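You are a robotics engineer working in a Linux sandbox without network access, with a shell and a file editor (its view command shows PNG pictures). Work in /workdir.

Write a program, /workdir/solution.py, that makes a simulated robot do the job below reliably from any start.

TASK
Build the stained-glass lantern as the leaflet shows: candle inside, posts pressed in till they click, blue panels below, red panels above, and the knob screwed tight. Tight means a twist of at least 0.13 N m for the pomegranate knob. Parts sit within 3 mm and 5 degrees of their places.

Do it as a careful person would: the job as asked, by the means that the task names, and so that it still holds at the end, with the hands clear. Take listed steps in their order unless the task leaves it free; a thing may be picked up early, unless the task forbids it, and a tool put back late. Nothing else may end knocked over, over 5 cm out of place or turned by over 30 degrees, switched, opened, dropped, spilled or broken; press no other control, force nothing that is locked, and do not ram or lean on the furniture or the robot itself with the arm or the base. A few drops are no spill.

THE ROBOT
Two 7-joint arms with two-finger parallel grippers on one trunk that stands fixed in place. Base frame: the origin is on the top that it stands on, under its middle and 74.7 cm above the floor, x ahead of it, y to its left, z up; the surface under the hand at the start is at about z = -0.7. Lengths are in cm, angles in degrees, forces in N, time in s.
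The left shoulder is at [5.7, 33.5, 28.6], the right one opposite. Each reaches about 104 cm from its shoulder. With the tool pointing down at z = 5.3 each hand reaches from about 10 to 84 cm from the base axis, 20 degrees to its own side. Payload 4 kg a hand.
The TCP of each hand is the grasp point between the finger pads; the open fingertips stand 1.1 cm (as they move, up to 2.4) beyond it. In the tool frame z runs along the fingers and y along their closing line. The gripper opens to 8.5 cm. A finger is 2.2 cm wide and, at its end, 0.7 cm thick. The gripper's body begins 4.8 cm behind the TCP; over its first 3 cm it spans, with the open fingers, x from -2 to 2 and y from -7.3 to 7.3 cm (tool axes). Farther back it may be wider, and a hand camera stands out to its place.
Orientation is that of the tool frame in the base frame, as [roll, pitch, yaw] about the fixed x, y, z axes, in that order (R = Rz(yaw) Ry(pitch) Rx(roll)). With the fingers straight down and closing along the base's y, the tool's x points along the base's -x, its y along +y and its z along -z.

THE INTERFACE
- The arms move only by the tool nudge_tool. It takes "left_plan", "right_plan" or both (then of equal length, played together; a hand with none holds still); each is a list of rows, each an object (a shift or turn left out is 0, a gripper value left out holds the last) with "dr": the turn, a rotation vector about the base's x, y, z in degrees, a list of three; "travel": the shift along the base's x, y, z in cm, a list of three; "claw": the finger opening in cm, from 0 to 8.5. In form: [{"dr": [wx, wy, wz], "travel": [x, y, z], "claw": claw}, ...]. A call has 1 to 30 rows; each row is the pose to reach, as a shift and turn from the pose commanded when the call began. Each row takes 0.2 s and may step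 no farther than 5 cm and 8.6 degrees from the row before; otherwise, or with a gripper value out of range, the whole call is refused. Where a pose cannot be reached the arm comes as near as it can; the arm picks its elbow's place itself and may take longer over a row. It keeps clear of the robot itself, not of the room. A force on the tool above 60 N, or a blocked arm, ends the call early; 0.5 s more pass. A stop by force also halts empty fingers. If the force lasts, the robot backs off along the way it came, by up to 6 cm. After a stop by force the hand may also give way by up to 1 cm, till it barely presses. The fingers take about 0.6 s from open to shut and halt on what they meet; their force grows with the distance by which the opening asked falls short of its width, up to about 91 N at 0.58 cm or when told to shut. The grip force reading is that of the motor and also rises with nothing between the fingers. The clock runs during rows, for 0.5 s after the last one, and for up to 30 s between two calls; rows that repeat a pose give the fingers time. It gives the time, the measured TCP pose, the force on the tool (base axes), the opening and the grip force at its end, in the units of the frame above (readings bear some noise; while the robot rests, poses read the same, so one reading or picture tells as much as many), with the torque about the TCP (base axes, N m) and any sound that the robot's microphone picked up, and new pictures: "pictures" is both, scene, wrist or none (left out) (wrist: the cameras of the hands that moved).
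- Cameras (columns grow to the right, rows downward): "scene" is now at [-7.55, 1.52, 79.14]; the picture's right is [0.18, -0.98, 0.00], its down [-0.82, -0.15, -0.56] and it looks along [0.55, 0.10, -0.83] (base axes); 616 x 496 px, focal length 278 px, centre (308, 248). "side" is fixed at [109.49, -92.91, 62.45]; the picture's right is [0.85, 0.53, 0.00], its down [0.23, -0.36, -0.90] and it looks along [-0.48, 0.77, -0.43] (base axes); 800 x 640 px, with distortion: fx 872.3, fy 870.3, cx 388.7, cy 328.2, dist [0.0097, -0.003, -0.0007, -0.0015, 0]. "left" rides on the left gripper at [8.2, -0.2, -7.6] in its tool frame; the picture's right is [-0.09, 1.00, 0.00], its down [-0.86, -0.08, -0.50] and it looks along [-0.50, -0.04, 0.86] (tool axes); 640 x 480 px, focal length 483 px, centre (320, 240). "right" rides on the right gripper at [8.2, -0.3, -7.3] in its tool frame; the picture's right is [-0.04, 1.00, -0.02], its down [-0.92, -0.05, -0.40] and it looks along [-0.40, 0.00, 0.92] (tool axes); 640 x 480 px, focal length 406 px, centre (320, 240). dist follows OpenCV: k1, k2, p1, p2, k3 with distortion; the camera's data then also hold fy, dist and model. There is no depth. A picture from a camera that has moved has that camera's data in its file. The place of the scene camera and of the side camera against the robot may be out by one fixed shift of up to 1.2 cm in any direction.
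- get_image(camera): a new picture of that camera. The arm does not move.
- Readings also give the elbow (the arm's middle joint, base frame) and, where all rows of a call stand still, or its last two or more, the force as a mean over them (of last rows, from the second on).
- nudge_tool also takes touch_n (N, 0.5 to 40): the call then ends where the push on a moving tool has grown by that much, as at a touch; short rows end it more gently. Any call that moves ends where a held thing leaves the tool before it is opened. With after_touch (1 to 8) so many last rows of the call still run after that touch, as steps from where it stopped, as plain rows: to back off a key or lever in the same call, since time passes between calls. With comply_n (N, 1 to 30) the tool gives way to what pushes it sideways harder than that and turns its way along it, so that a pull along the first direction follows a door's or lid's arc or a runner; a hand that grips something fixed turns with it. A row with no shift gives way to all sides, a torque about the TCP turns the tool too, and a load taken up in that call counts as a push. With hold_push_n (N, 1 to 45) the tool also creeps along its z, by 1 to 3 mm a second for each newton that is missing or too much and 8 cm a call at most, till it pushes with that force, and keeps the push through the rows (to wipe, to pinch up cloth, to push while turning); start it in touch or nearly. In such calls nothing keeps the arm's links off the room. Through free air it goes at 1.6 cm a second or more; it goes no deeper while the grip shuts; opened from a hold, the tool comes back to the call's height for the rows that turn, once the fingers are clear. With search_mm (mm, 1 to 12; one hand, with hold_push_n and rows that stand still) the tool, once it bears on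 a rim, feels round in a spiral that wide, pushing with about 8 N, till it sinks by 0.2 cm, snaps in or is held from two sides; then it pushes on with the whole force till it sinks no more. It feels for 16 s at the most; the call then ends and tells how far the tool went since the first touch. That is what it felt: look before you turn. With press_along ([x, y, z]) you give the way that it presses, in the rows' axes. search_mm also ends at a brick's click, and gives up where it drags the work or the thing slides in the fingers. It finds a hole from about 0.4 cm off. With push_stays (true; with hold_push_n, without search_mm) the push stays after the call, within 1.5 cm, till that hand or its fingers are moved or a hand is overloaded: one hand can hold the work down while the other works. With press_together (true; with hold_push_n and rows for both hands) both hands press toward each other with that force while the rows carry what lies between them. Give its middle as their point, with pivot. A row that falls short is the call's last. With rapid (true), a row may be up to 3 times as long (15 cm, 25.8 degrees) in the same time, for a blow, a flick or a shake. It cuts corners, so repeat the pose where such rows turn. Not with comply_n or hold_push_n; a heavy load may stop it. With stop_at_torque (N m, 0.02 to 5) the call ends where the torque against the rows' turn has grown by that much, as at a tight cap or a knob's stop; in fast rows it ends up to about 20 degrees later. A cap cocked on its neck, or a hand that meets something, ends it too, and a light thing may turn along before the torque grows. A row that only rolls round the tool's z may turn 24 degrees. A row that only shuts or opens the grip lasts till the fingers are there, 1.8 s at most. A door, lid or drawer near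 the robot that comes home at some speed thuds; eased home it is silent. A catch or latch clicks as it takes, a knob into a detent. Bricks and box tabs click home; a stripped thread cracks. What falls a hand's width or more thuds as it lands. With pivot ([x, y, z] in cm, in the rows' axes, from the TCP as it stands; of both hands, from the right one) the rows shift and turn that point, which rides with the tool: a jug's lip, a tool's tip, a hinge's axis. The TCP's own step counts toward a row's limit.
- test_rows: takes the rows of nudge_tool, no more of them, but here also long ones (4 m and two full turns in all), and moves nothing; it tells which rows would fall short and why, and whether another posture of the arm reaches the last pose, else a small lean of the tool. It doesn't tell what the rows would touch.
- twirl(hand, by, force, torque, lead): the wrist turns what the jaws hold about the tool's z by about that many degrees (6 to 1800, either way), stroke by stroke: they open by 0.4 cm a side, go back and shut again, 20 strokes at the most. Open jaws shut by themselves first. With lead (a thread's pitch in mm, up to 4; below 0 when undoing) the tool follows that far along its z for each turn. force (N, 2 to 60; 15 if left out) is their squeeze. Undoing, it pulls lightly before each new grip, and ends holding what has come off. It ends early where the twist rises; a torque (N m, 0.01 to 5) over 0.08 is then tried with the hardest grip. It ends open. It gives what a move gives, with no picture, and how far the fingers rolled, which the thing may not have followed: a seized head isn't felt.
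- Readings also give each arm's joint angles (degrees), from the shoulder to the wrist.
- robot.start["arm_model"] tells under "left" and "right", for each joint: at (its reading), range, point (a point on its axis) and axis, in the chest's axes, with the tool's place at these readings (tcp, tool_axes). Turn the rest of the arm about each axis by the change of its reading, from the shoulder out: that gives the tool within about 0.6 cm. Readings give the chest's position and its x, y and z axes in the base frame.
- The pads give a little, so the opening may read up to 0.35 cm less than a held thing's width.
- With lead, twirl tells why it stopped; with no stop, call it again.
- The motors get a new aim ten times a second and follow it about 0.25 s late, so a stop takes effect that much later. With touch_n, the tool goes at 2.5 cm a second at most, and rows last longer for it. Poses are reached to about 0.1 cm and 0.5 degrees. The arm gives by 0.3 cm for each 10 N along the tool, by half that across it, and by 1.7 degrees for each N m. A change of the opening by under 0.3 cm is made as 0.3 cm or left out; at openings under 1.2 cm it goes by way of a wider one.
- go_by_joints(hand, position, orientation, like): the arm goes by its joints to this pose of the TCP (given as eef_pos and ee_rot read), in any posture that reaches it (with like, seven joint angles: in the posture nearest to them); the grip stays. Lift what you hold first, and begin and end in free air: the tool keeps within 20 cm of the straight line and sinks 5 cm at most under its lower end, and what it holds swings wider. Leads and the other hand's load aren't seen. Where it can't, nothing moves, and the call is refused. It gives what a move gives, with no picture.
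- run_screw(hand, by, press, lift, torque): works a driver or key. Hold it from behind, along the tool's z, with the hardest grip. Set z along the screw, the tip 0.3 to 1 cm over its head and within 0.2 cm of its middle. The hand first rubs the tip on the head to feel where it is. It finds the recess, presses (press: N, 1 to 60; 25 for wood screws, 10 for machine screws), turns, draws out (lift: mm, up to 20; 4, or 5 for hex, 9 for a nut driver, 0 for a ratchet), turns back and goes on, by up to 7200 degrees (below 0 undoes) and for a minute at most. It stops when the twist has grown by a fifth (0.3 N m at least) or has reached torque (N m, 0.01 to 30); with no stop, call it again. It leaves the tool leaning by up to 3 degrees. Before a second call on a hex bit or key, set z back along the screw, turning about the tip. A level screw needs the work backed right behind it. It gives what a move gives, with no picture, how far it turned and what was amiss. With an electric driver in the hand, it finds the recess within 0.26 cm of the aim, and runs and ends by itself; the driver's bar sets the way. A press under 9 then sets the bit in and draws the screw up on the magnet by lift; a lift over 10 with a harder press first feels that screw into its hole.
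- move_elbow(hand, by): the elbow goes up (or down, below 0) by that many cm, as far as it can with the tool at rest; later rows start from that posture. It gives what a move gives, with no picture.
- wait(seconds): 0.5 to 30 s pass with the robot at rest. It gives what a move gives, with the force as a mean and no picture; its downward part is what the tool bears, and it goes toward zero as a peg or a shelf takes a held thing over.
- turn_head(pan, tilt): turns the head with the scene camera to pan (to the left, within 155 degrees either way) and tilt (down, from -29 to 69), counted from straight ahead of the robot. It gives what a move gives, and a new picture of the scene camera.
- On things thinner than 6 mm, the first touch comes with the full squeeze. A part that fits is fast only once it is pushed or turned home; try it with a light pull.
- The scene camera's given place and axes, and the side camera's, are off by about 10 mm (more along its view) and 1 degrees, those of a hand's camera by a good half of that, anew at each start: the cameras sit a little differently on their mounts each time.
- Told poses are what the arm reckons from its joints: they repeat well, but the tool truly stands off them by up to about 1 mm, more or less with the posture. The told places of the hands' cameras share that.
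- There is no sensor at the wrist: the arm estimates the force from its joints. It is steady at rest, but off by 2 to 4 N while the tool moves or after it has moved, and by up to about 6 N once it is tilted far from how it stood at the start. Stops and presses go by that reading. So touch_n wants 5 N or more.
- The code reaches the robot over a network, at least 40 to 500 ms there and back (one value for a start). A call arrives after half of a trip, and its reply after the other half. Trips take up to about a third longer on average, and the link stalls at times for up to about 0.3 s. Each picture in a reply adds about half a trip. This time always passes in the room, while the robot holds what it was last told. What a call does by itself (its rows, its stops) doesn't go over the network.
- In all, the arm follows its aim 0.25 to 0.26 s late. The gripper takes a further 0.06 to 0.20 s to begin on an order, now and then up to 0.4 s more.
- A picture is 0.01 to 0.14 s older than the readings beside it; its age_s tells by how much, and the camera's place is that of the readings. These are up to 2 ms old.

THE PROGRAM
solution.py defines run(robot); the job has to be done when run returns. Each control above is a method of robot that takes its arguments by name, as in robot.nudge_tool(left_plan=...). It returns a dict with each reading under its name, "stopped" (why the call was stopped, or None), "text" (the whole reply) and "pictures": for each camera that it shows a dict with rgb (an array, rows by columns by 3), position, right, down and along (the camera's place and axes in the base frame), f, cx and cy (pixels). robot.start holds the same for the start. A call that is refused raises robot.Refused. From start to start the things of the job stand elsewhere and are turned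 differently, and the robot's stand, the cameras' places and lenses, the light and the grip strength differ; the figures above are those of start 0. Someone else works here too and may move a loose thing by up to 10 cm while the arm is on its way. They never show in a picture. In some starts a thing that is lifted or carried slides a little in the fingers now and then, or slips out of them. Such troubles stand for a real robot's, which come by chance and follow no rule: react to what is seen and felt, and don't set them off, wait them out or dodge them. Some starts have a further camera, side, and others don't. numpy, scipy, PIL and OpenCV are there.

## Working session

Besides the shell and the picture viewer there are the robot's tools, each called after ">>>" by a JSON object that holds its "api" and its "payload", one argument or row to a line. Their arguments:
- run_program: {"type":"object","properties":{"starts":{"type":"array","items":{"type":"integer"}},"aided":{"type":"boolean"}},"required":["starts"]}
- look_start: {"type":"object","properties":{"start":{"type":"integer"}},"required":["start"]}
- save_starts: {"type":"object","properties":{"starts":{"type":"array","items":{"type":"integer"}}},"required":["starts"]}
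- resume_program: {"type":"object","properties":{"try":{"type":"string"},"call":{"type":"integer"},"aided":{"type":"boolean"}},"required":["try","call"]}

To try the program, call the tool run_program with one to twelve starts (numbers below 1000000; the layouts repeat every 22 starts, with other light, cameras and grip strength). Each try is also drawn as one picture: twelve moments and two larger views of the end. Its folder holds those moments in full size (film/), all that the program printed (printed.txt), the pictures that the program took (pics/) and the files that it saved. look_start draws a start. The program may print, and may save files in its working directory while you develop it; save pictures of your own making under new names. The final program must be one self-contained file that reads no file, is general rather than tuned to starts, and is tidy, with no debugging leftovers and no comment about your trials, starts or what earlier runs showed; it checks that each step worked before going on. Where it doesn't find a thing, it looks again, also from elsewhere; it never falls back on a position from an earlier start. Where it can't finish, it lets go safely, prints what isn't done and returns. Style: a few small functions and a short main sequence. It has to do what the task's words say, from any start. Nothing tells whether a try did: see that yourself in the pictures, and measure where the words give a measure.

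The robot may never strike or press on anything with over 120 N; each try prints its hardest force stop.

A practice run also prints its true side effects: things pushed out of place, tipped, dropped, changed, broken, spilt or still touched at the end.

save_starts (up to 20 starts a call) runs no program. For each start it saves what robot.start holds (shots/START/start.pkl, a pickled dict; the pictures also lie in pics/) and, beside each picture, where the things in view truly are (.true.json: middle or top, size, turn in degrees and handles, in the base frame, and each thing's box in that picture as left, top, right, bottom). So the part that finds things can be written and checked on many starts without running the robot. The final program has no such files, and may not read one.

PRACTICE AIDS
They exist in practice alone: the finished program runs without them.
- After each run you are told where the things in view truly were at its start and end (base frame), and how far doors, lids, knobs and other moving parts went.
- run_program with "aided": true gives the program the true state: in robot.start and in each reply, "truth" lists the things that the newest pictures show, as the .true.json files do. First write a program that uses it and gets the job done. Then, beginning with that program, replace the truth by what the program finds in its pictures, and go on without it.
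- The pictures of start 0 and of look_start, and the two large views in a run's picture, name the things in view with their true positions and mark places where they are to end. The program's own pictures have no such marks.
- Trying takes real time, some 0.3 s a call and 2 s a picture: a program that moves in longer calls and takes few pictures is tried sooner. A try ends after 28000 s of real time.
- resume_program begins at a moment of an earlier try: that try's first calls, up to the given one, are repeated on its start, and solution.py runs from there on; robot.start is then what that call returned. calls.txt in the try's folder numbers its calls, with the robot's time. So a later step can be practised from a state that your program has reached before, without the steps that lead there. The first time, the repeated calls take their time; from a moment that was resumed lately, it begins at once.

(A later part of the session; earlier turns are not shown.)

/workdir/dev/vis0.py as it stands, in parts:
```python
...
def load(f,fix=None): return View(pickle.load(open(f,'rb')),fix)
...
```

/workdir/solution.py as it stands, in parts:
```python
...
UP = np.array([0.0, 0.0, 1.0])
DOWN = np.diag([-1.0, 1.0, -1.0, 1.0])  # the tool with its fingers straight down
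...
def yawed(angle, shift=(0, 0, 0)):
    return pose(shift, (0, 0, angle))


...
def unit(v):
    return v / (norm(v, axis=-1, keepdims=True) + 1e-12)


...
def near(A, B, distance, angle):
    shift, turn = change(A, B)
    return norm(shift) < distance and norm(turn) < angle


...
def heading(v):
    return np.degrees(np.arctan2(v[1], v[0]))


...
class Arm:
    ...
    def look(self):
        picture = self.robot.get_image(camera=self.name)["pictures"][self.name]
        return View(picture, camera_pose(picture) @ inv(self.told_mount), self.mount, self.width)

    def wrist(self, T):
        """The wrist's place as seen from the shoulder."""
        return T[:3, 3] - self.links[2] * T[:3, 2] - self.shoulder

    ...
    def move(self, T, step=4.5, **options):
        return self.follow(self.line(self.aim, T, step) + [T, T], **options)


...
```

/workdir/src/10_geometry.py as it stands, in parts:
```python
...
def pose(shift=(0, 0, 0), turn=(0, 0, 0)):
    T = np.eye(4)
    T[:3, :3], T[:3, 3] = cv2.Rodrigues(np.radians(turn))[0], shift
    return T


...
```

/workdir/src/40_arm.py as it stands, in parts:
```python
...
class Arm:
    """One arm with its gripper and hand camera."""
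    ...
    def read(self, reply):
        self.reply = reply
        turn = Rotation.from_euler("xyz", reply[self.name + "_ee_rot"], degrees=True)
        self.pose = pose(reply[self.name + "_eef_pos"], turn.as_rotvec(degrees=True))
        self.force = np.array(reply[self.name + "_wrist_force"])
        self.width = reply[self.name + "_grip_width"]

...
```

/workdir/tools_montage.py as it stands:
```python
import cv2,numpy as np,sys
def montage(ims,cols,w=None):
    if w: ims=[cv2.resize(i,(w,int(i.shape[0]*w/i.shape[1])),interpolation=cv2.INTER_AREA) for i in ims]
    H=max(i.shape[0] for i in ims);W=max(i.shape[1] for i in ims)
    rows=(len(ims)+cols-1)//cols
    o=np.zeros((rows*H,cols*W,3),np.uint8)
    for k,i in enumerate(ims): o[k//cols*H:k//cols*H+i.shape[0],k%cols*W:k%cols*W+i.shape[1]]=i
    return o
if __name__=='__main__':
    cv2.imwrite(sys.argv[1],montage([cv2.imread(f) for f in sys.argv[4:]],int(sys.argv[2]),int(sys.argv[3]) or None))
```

View /workdir/start0/pics/000_scene.png

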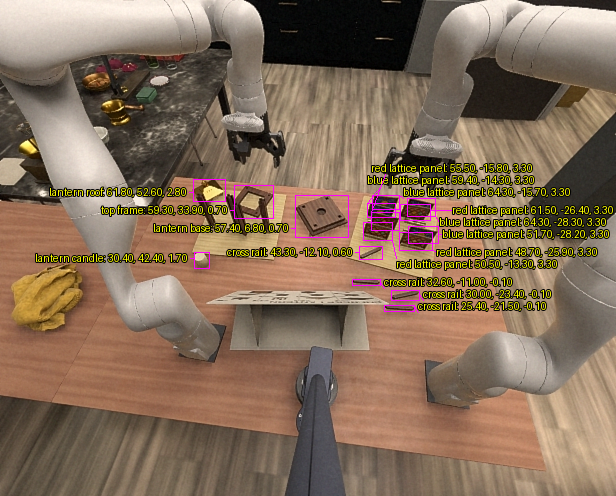

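View /workdir/start0/pics/000_side.png

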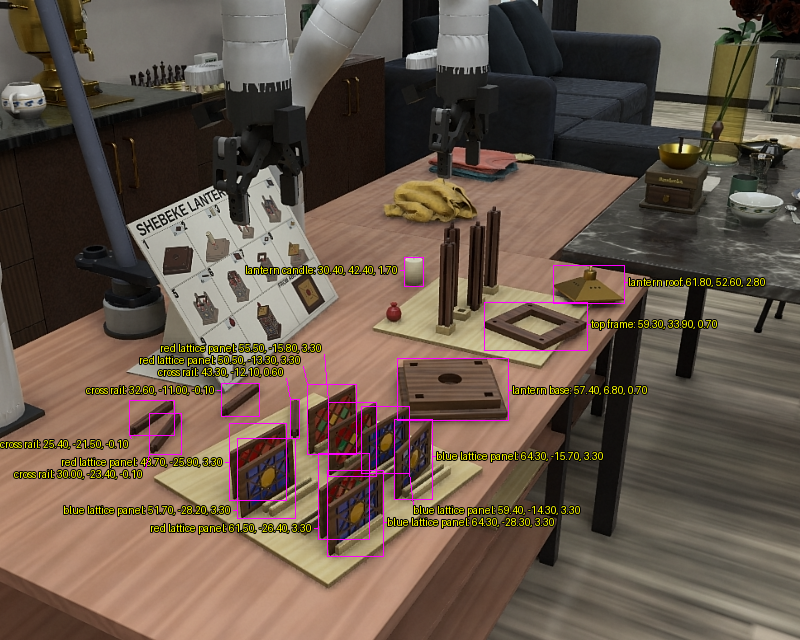

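```bash
cd /workdir && cat dev/layouts.py | head -50; python3 - <<'E'
import json,glob,numpy as np
for n in range(22):
    f=sorted(glob.glob(f'shots/{n}/**/*scene*.true.json',recursive=True))
    t=json.load(open(f[0]))
    t=t if isinstance(t,list) else t.get('things',t)
    b=[x for x in t if 'base' in x['name']]
    if not b: print(n,'none'); continue
    b=b[0];c=np.array(b['centre'][:2])
    print(n,b['centre'],b['yaw'],b['size'][0],'L %.0f R %.0f'%(np.hypot(*(c-[5.7,33.5])),np.hypot(*(c-[5.7,-33.5]))))
print(t[0])
E
```

```text
import pickle,json,cv2,sys,numpy as np
sys.path.insert(0,'.')
from tools_montage import *
ims=[]
for n in range(22):
    s=pickle.load(open(f'shots/{n}/start.pkl','rb'))
    t=json.load(open(f'shots/{n}/pics/000_scene.true.json'))['things']
    b=[x for x in t if 'base' in x['name']][0]
    c=np.array(b['centre'][:2])
    P=[x for x in t if 'panel' in x['name']]
    gaps=[]
    for a in P:
        u=np.array([np.cos(np.radians(a['yaw'])),np.sin(np.radians(a['yaw']))]);nn=np.array([-u[1],u[0]])
        g=9
        for o in P:
            if o is a: continue
            v=np.array([np.cos(np.radians(o['yaw'])),np.sin(np.radians(o['yaw']))])
            pts=np.array(o['centre'][:2])+np.linspace(-4.4,4.4,45)[:,None]*v-a['centre'][:2]
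            m=abs(pts@u)<1.4
            if m.any(): g=min(g,abs(pts[m]@nn).min())
        gaps.append(g)
    RL=[x for x in t if 'rail' in x['name']]
    print(n,'base',c,'dL %.0f dR %.0f'%(np.hypot(*(c-[5.7,33.5])),np.hypot(*(c-[5.7,-33.5]))),'mingap %.1f'%min(gaps),'pantilt',max(x['tilt'] for x in P),len(P),'pan far %.0f'%max(np.hypot(x['centre'][0]-5.7,x['centre'][1]+33.5) for x in P),'rails',[(x['tilt'],round(np.hypot(x['centre'][0]-5.7,x['centre'][1]+33.5))) for x in RL],[k for k,v in s['pictures'].items() if 'dist' in v], [x['foot_top_z'][0] for x in P if x['foot_top_z'][0]!=P[0]['foot_top_z'][0]])
    p=s['pictures']['scene']
    X,Y=np.meshgrid(np.arange(85,5,-.3),np.arange(70,-80,-.3),indexing='ij')
    W=np.stack([X,Y,0*X],-1)-p['position']
    z=W@p['along'];u=W@p['right']/z*p['f']+p['cx'];v=W@p['down']/z*p['f']+p['cy']
    im=cv2.remap(p['rgb'][:,:,::-1].copy(),u.astype('f4'),v.astype('f4'),cv2.INTER_LINEAR)
    for y in (33.5,-33.5): cv2.circle(im,(int((70-y)/.3),int((85-5.7)/.3)),int(60/.3),(0,255,0),1)
    cv2.putText(im,str(n),(10,30),0,1,(0,255,255),2);ims.append(im)
cv2.imwrite('tmp/a.png',montage(ims,4))
0 [57.4, 6.8, 0.7] 35.0 14.7 L 58 R 66
1 [49.7, -15.7, 0.9] -64.0 15.2 L 66 R 47
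2 [53.4, 2.0, 1.4] -73.0 14.7 L 57 R 59
3 [47.7, -7.0, 1.4] 89.0 15.3 L 58 R 50
4 [53.7, -14.6, 0.8] 47.0 14.5 L 68 R 52
5 [56.1, -8.0, 1.4] 176.0 15.5 L 65 R 56
6 [56.9, -11.1, 0.6] -100.0 14.7 L 68 R 56
7 [45.4, 3.5, 0.9] 64.0 14.5 L 50 R 54
8 [53.7, 5.6, 0.7] -96.0 15.1 L 56 R 62
9 [61.9, 1.4, 0.6] -6.0 15.2 L 65 R 66
10 [50.5, 2.2, 1.1] 57.0 14.5 L 55 R 57
11 [55.9, -13.3, 1.1] -7.0 15.5 L 69 R 54
12 [58.1, -2.5, 0.8] -33.0 15.5 L 64 R 61
13 [55.4, 2.6, 0.4] -171.0 14.7 L 59 R 61
14 [65.3, 4.2, 0.6] -76.0 14.6 L 66 R 71
15 [46.9, -8.5, 1.1] 79.0 15.5 L 59 R 48
16 [53.8, 8.3, 1.3] -34.0 15.6 L 54 R 64
17 [50.3, 0.5, 1.2] -159.0 14.8 L 55 R 56
18 [56.0, -0.1, 0.9] -180.0 15.0 L 60 R 60
19 [49.5, -14.3, 0.5] 74.0 15.1 L 65 R 48
20 [42.0, -4.4, 1.1] -83.0 14.6 L 52 R 47
21 [48.4, -7.3, 0.8] 30.0 14.5 L 59 R 50
{'name': 'lantern base', 'centre': [48.4, -7.3, 0.8], 'size': [14.5, 14.5, 2.8], 'yaw': 30.0, 'tilt': 0, 'foot_top_z': [-0.6, 2.2], 'box': [277, 216, 339, 268]}
```

```bash
cd /workdir && python3 dev/layouts.py >/dev/null; python3 -c "
import cv2; im=cv2.imread('tmp/a.png'); print(im.shape)"
```

```text
(1602, 2000, 3)
```

View /workdir/tmp/a.png

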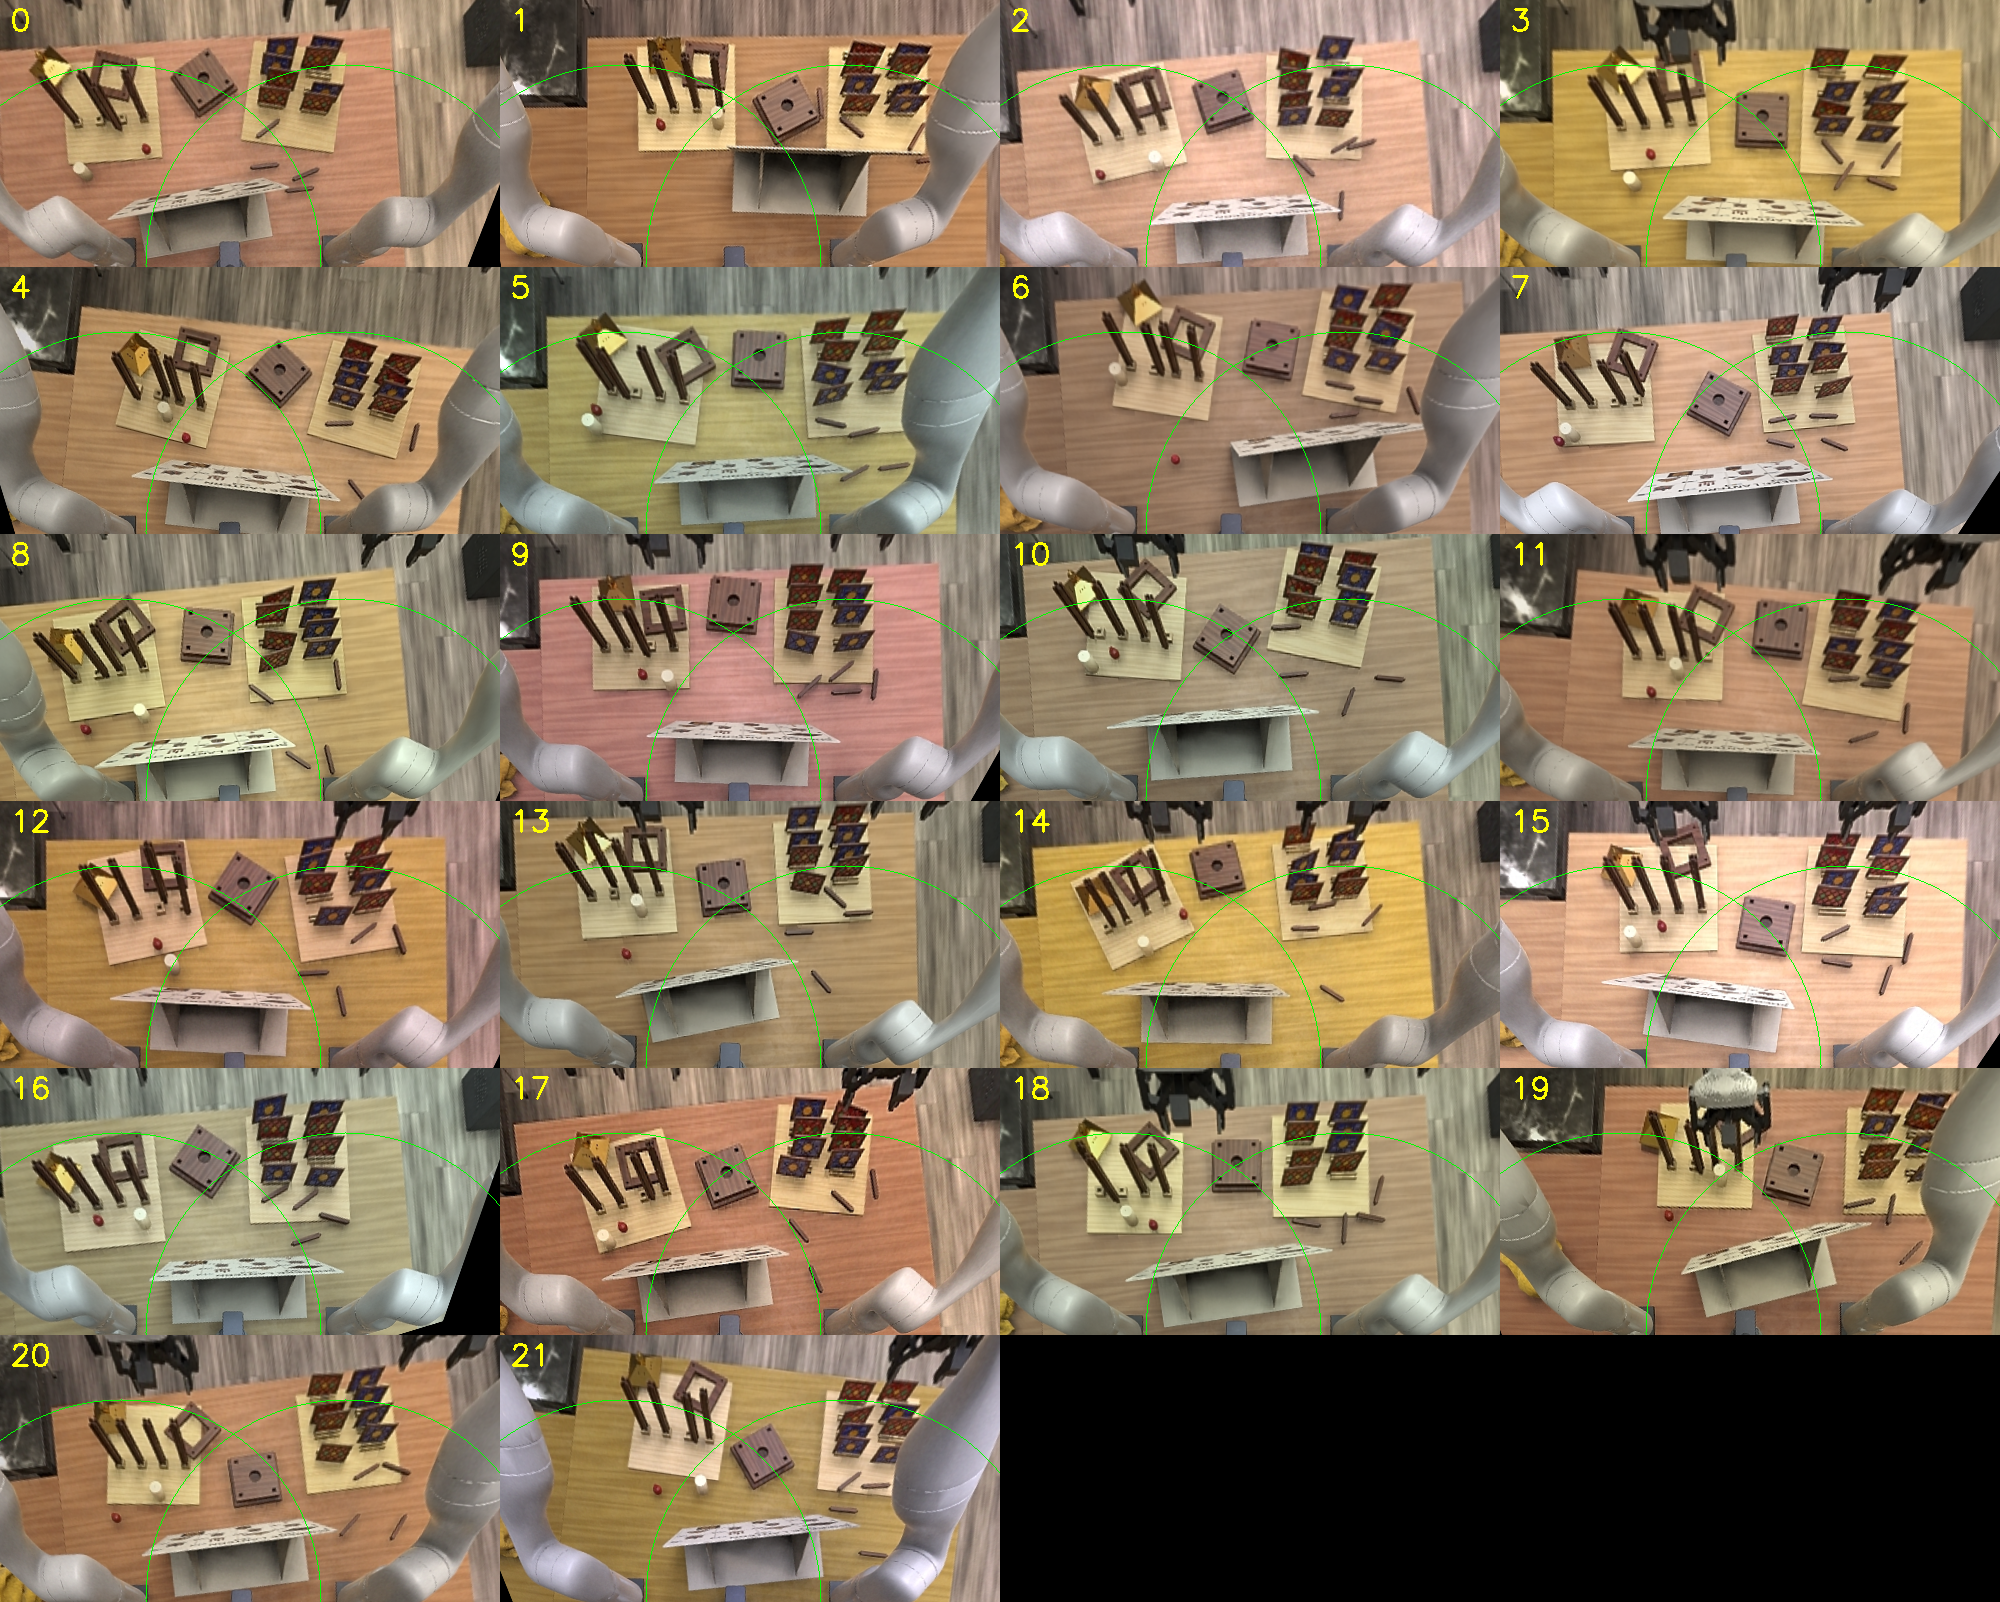

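```bash
cd /workdir && python3 - <<'E'
exec(open('dev/env.py').read())
d=pickle.load(open('runs/008_start1/data.pkl','rb'))
ks=[h+k for h in 'lr' for k in ('o','s0','s1','s2','s3','s4','s5','c3')]
cv2.imwrite('tmp/a.png',montage([d['views'][k]['picture']['rgb'][:,:,::-1].copy() for k in ks],4,440))
for n in range(0,24,3):
    s=pickle.load(open(f'shots/{n}/start.pkl','rb'))
    class Rb: start=s
    for h in ('left','right'):
        a=Arm(Rb,h); print(n,h,a.mount[:3,3],a.mount[:3,2],round(s['pictures'][h]['f']),a.pose[:3,3],end=' | ')
    print()
E
```

```text
0 left [ 8.207 -0.26  -7.534] [-0.5   -0.046  0.865] 483 [48.85 23.88 29.16] | 0 right [ 8.169 -0.294 -7.28 ] [-0.398 -0.004  0.918] 406 [ 43.29 -15.52  31.87] | 
3 left [ 7.997  0.023 -7.254] [-0.485  0.022  0.874] 424 [36.87  7.67 32.62] | 3 right [ 8.167 -0.269 -7.335] [-0.371  0.004  0.929] 461 [ 47.28 -26.81  33.14] | 
6 left [ 8.28  0.39 -7.27] [-0.445  0.009  0.896] 475 [53.79  7.93 33.64] | 6 right [ 7.94  -0.016 -7.46 ] [-0.35  -0.016  0.937] 394 [ 53.33 -43.69  30.8 ] | 
9 left [ 7.71  0.25 -7.45] [-0.369 -0.008  0.929] 434 [44.49 11.69 29.87] | 9 right [ 8.036 -0.49  -7.744] [-0.378 -0.006  0.926] 440 [ 49.22 -23.07  27.85] | 
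12 left [ 8.457 -0.52  -7.485] [-0.399 -0.04   0.916] 450 [45.33  7.93 34.38] | 12 right [ 8.336  0.444 -7.934] [-0.483  0.061  0.874] 397 [ 48.02 -25.48  25.6 ] | 
15 left [ 8.23  0.28 -7.27] [-0.414 -0.056  0.909] 386 [44.83 10.13 30.08] | 15 right [ 7.85 -0.14 -7.24] [-0.452  0.024  0.892] 460 [ 47.34 -26.63  26.7 ] | 
18 left [ 7.837  0.286 -7.764] [-0.502  0.003  0.865] 403 [36.88  7.58 32.89] | 18 right [ 7.77   0.256 -7.65 ] [-0.461 -0.011  0.887] 422 [ 46.64 -27.94  33.01] | 
21 left [ 8.191  0.376 -7.49 ] [-0.468 -0.057  0.882] 432 [54.02  5.67 32.56] | 21 right [ 7.78 -0.17 -7.87] [-0.476  0.006  0.879] 474 [ 45.93 -35.47  27.09] | 
```

View /workdir/tmp/a.png

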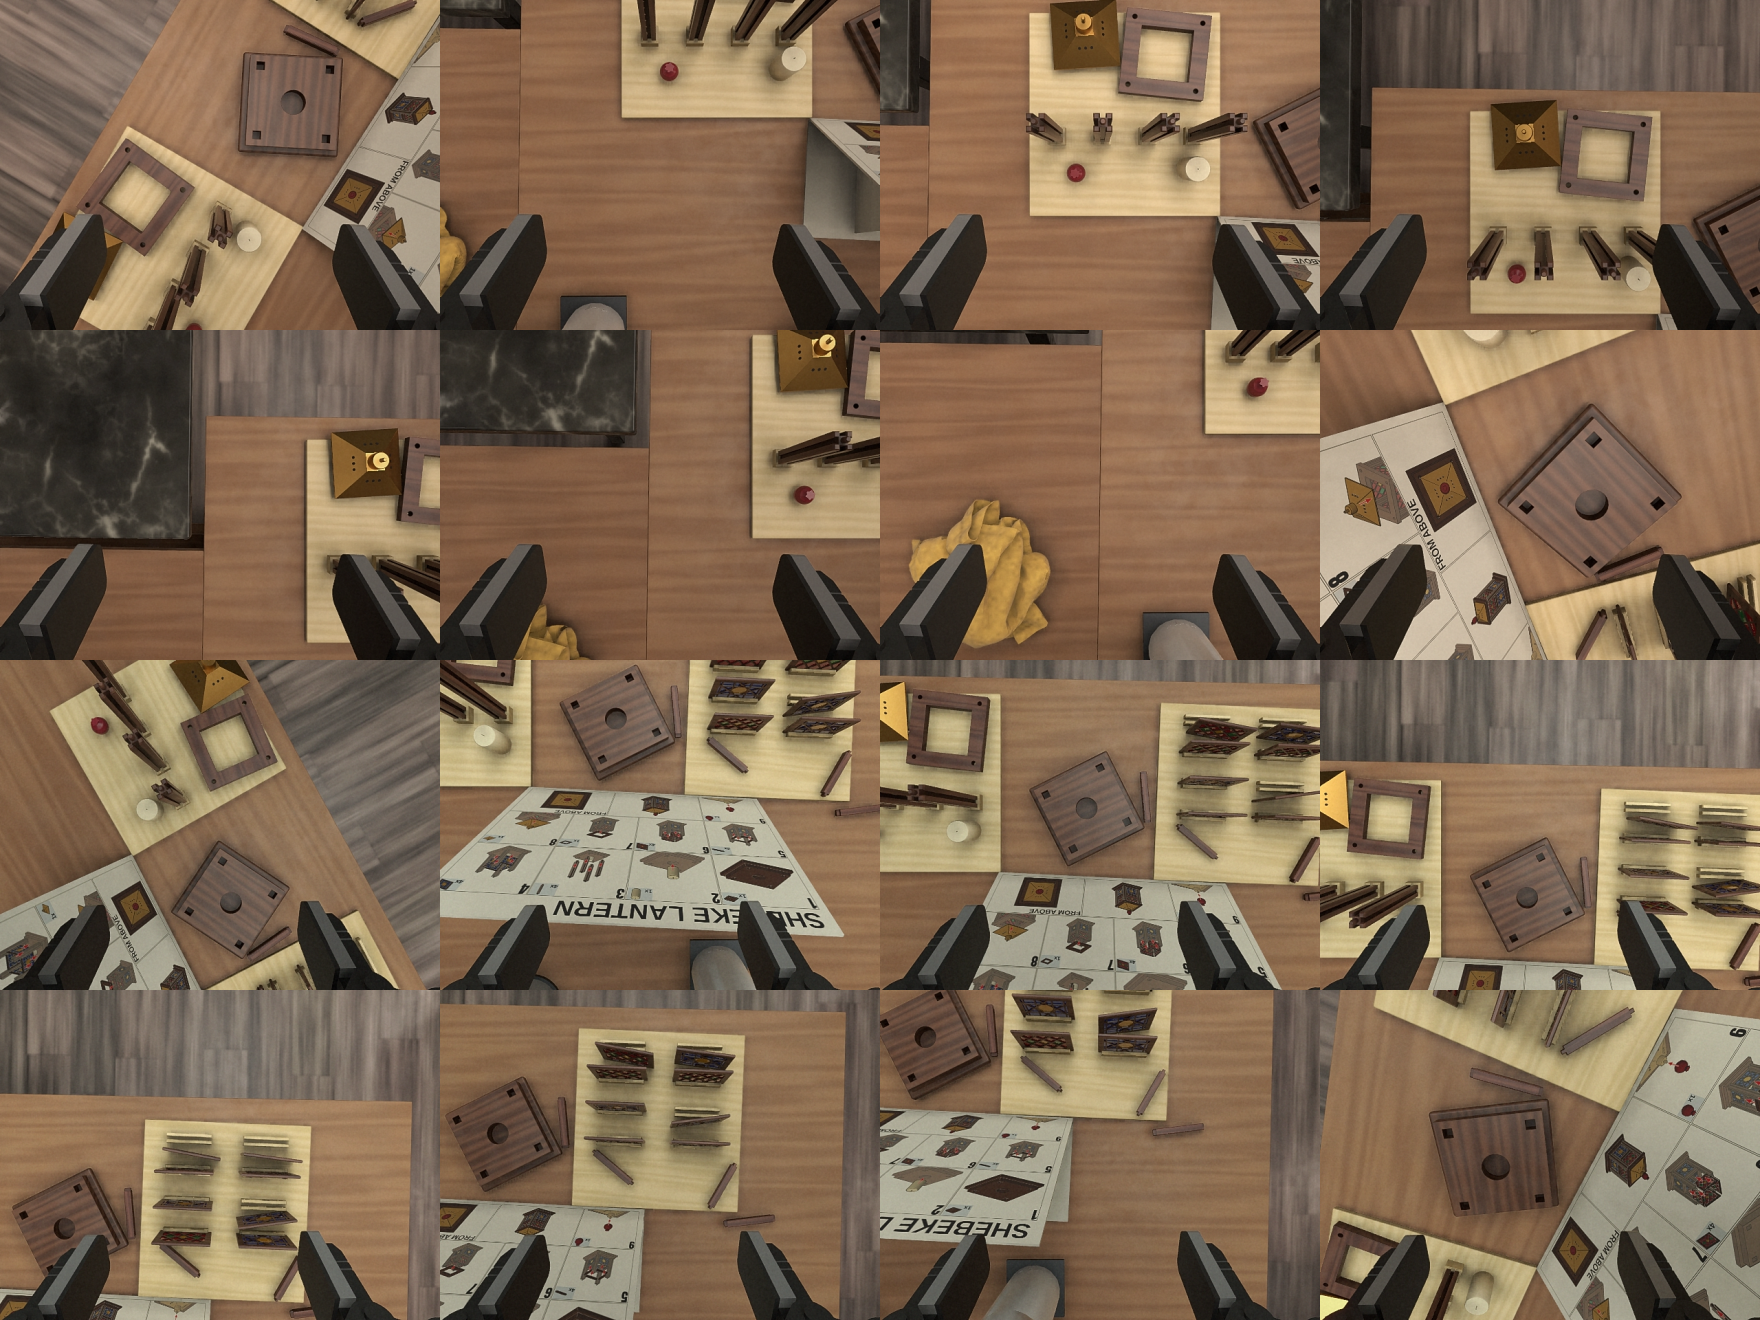

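```bash
cd /workdir && cat > dev/collect.py <<'E'
import pickle,time
def View(picture,tool,mount,width): return dict(picture=picture,tool=tool,mount=mount,width=width)
def eye(arm,position,yaw):
    return yawed(yaw+90,position)@pose(turn=(180,0,0))@inv(arm.mount)
def run(robot):
    t0=time.time()
    L,R=Arm(robot,'left'),Arm(robot,'right')
    truth=robot.start['truth']; B=np.array([t for t in truth if 'base' in t['name']][0]['centre'])*[1,1,0]
    out=dict(truth=truth,views={},start=robot.start)
    def shot(arm,tag,T):
        ok=arm.move(T)
        if not ok or not near(arm.aim,arm.pose,.3,1): print(tag,'SHORT',arm.reply[arm.name+'_joint angles']); arm.aim=arm.pose
        out['views'][tag]=arm.look()
    R.move(yawed(-150,[38,-42,40])@DOWN)
    for arm in (L,R):
        s=arm.side;n=arm.name[0]
        for k,(x,y) in enumerate([(30,43),(46,42),(62,41),(62,22),(46,22),(30,22),(32,2),(47,2),(62,2)]):
            shot(arm,n+f's{k}',eye(arm,[x,y*s,48],180*s))
        away=unit((B-arm.shoulder)*[1,1,0])
        for k,tw in enumerate((-130,-50,50,130)):
            for lean in range(5,50,3):
                T=pose(B,lean*np.cross(away,UP))@eye(arm,[0,0,41],heading(away)+170*s+tw)
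                if norm(arm.wrist(T))<70: break
            shot(arm,n+f'c{k}',T)
        arm.move(yawed(150*s,[38,42*s,40])@DOWN)
    out['truth2']=robot.get_image(camera='scene')['truth']
    pickle.dump(out,open('data.pkl','wb'))
E
cat src/[0-9]*.py dev/collect.py > solution.py
```

```text
(no output)
```

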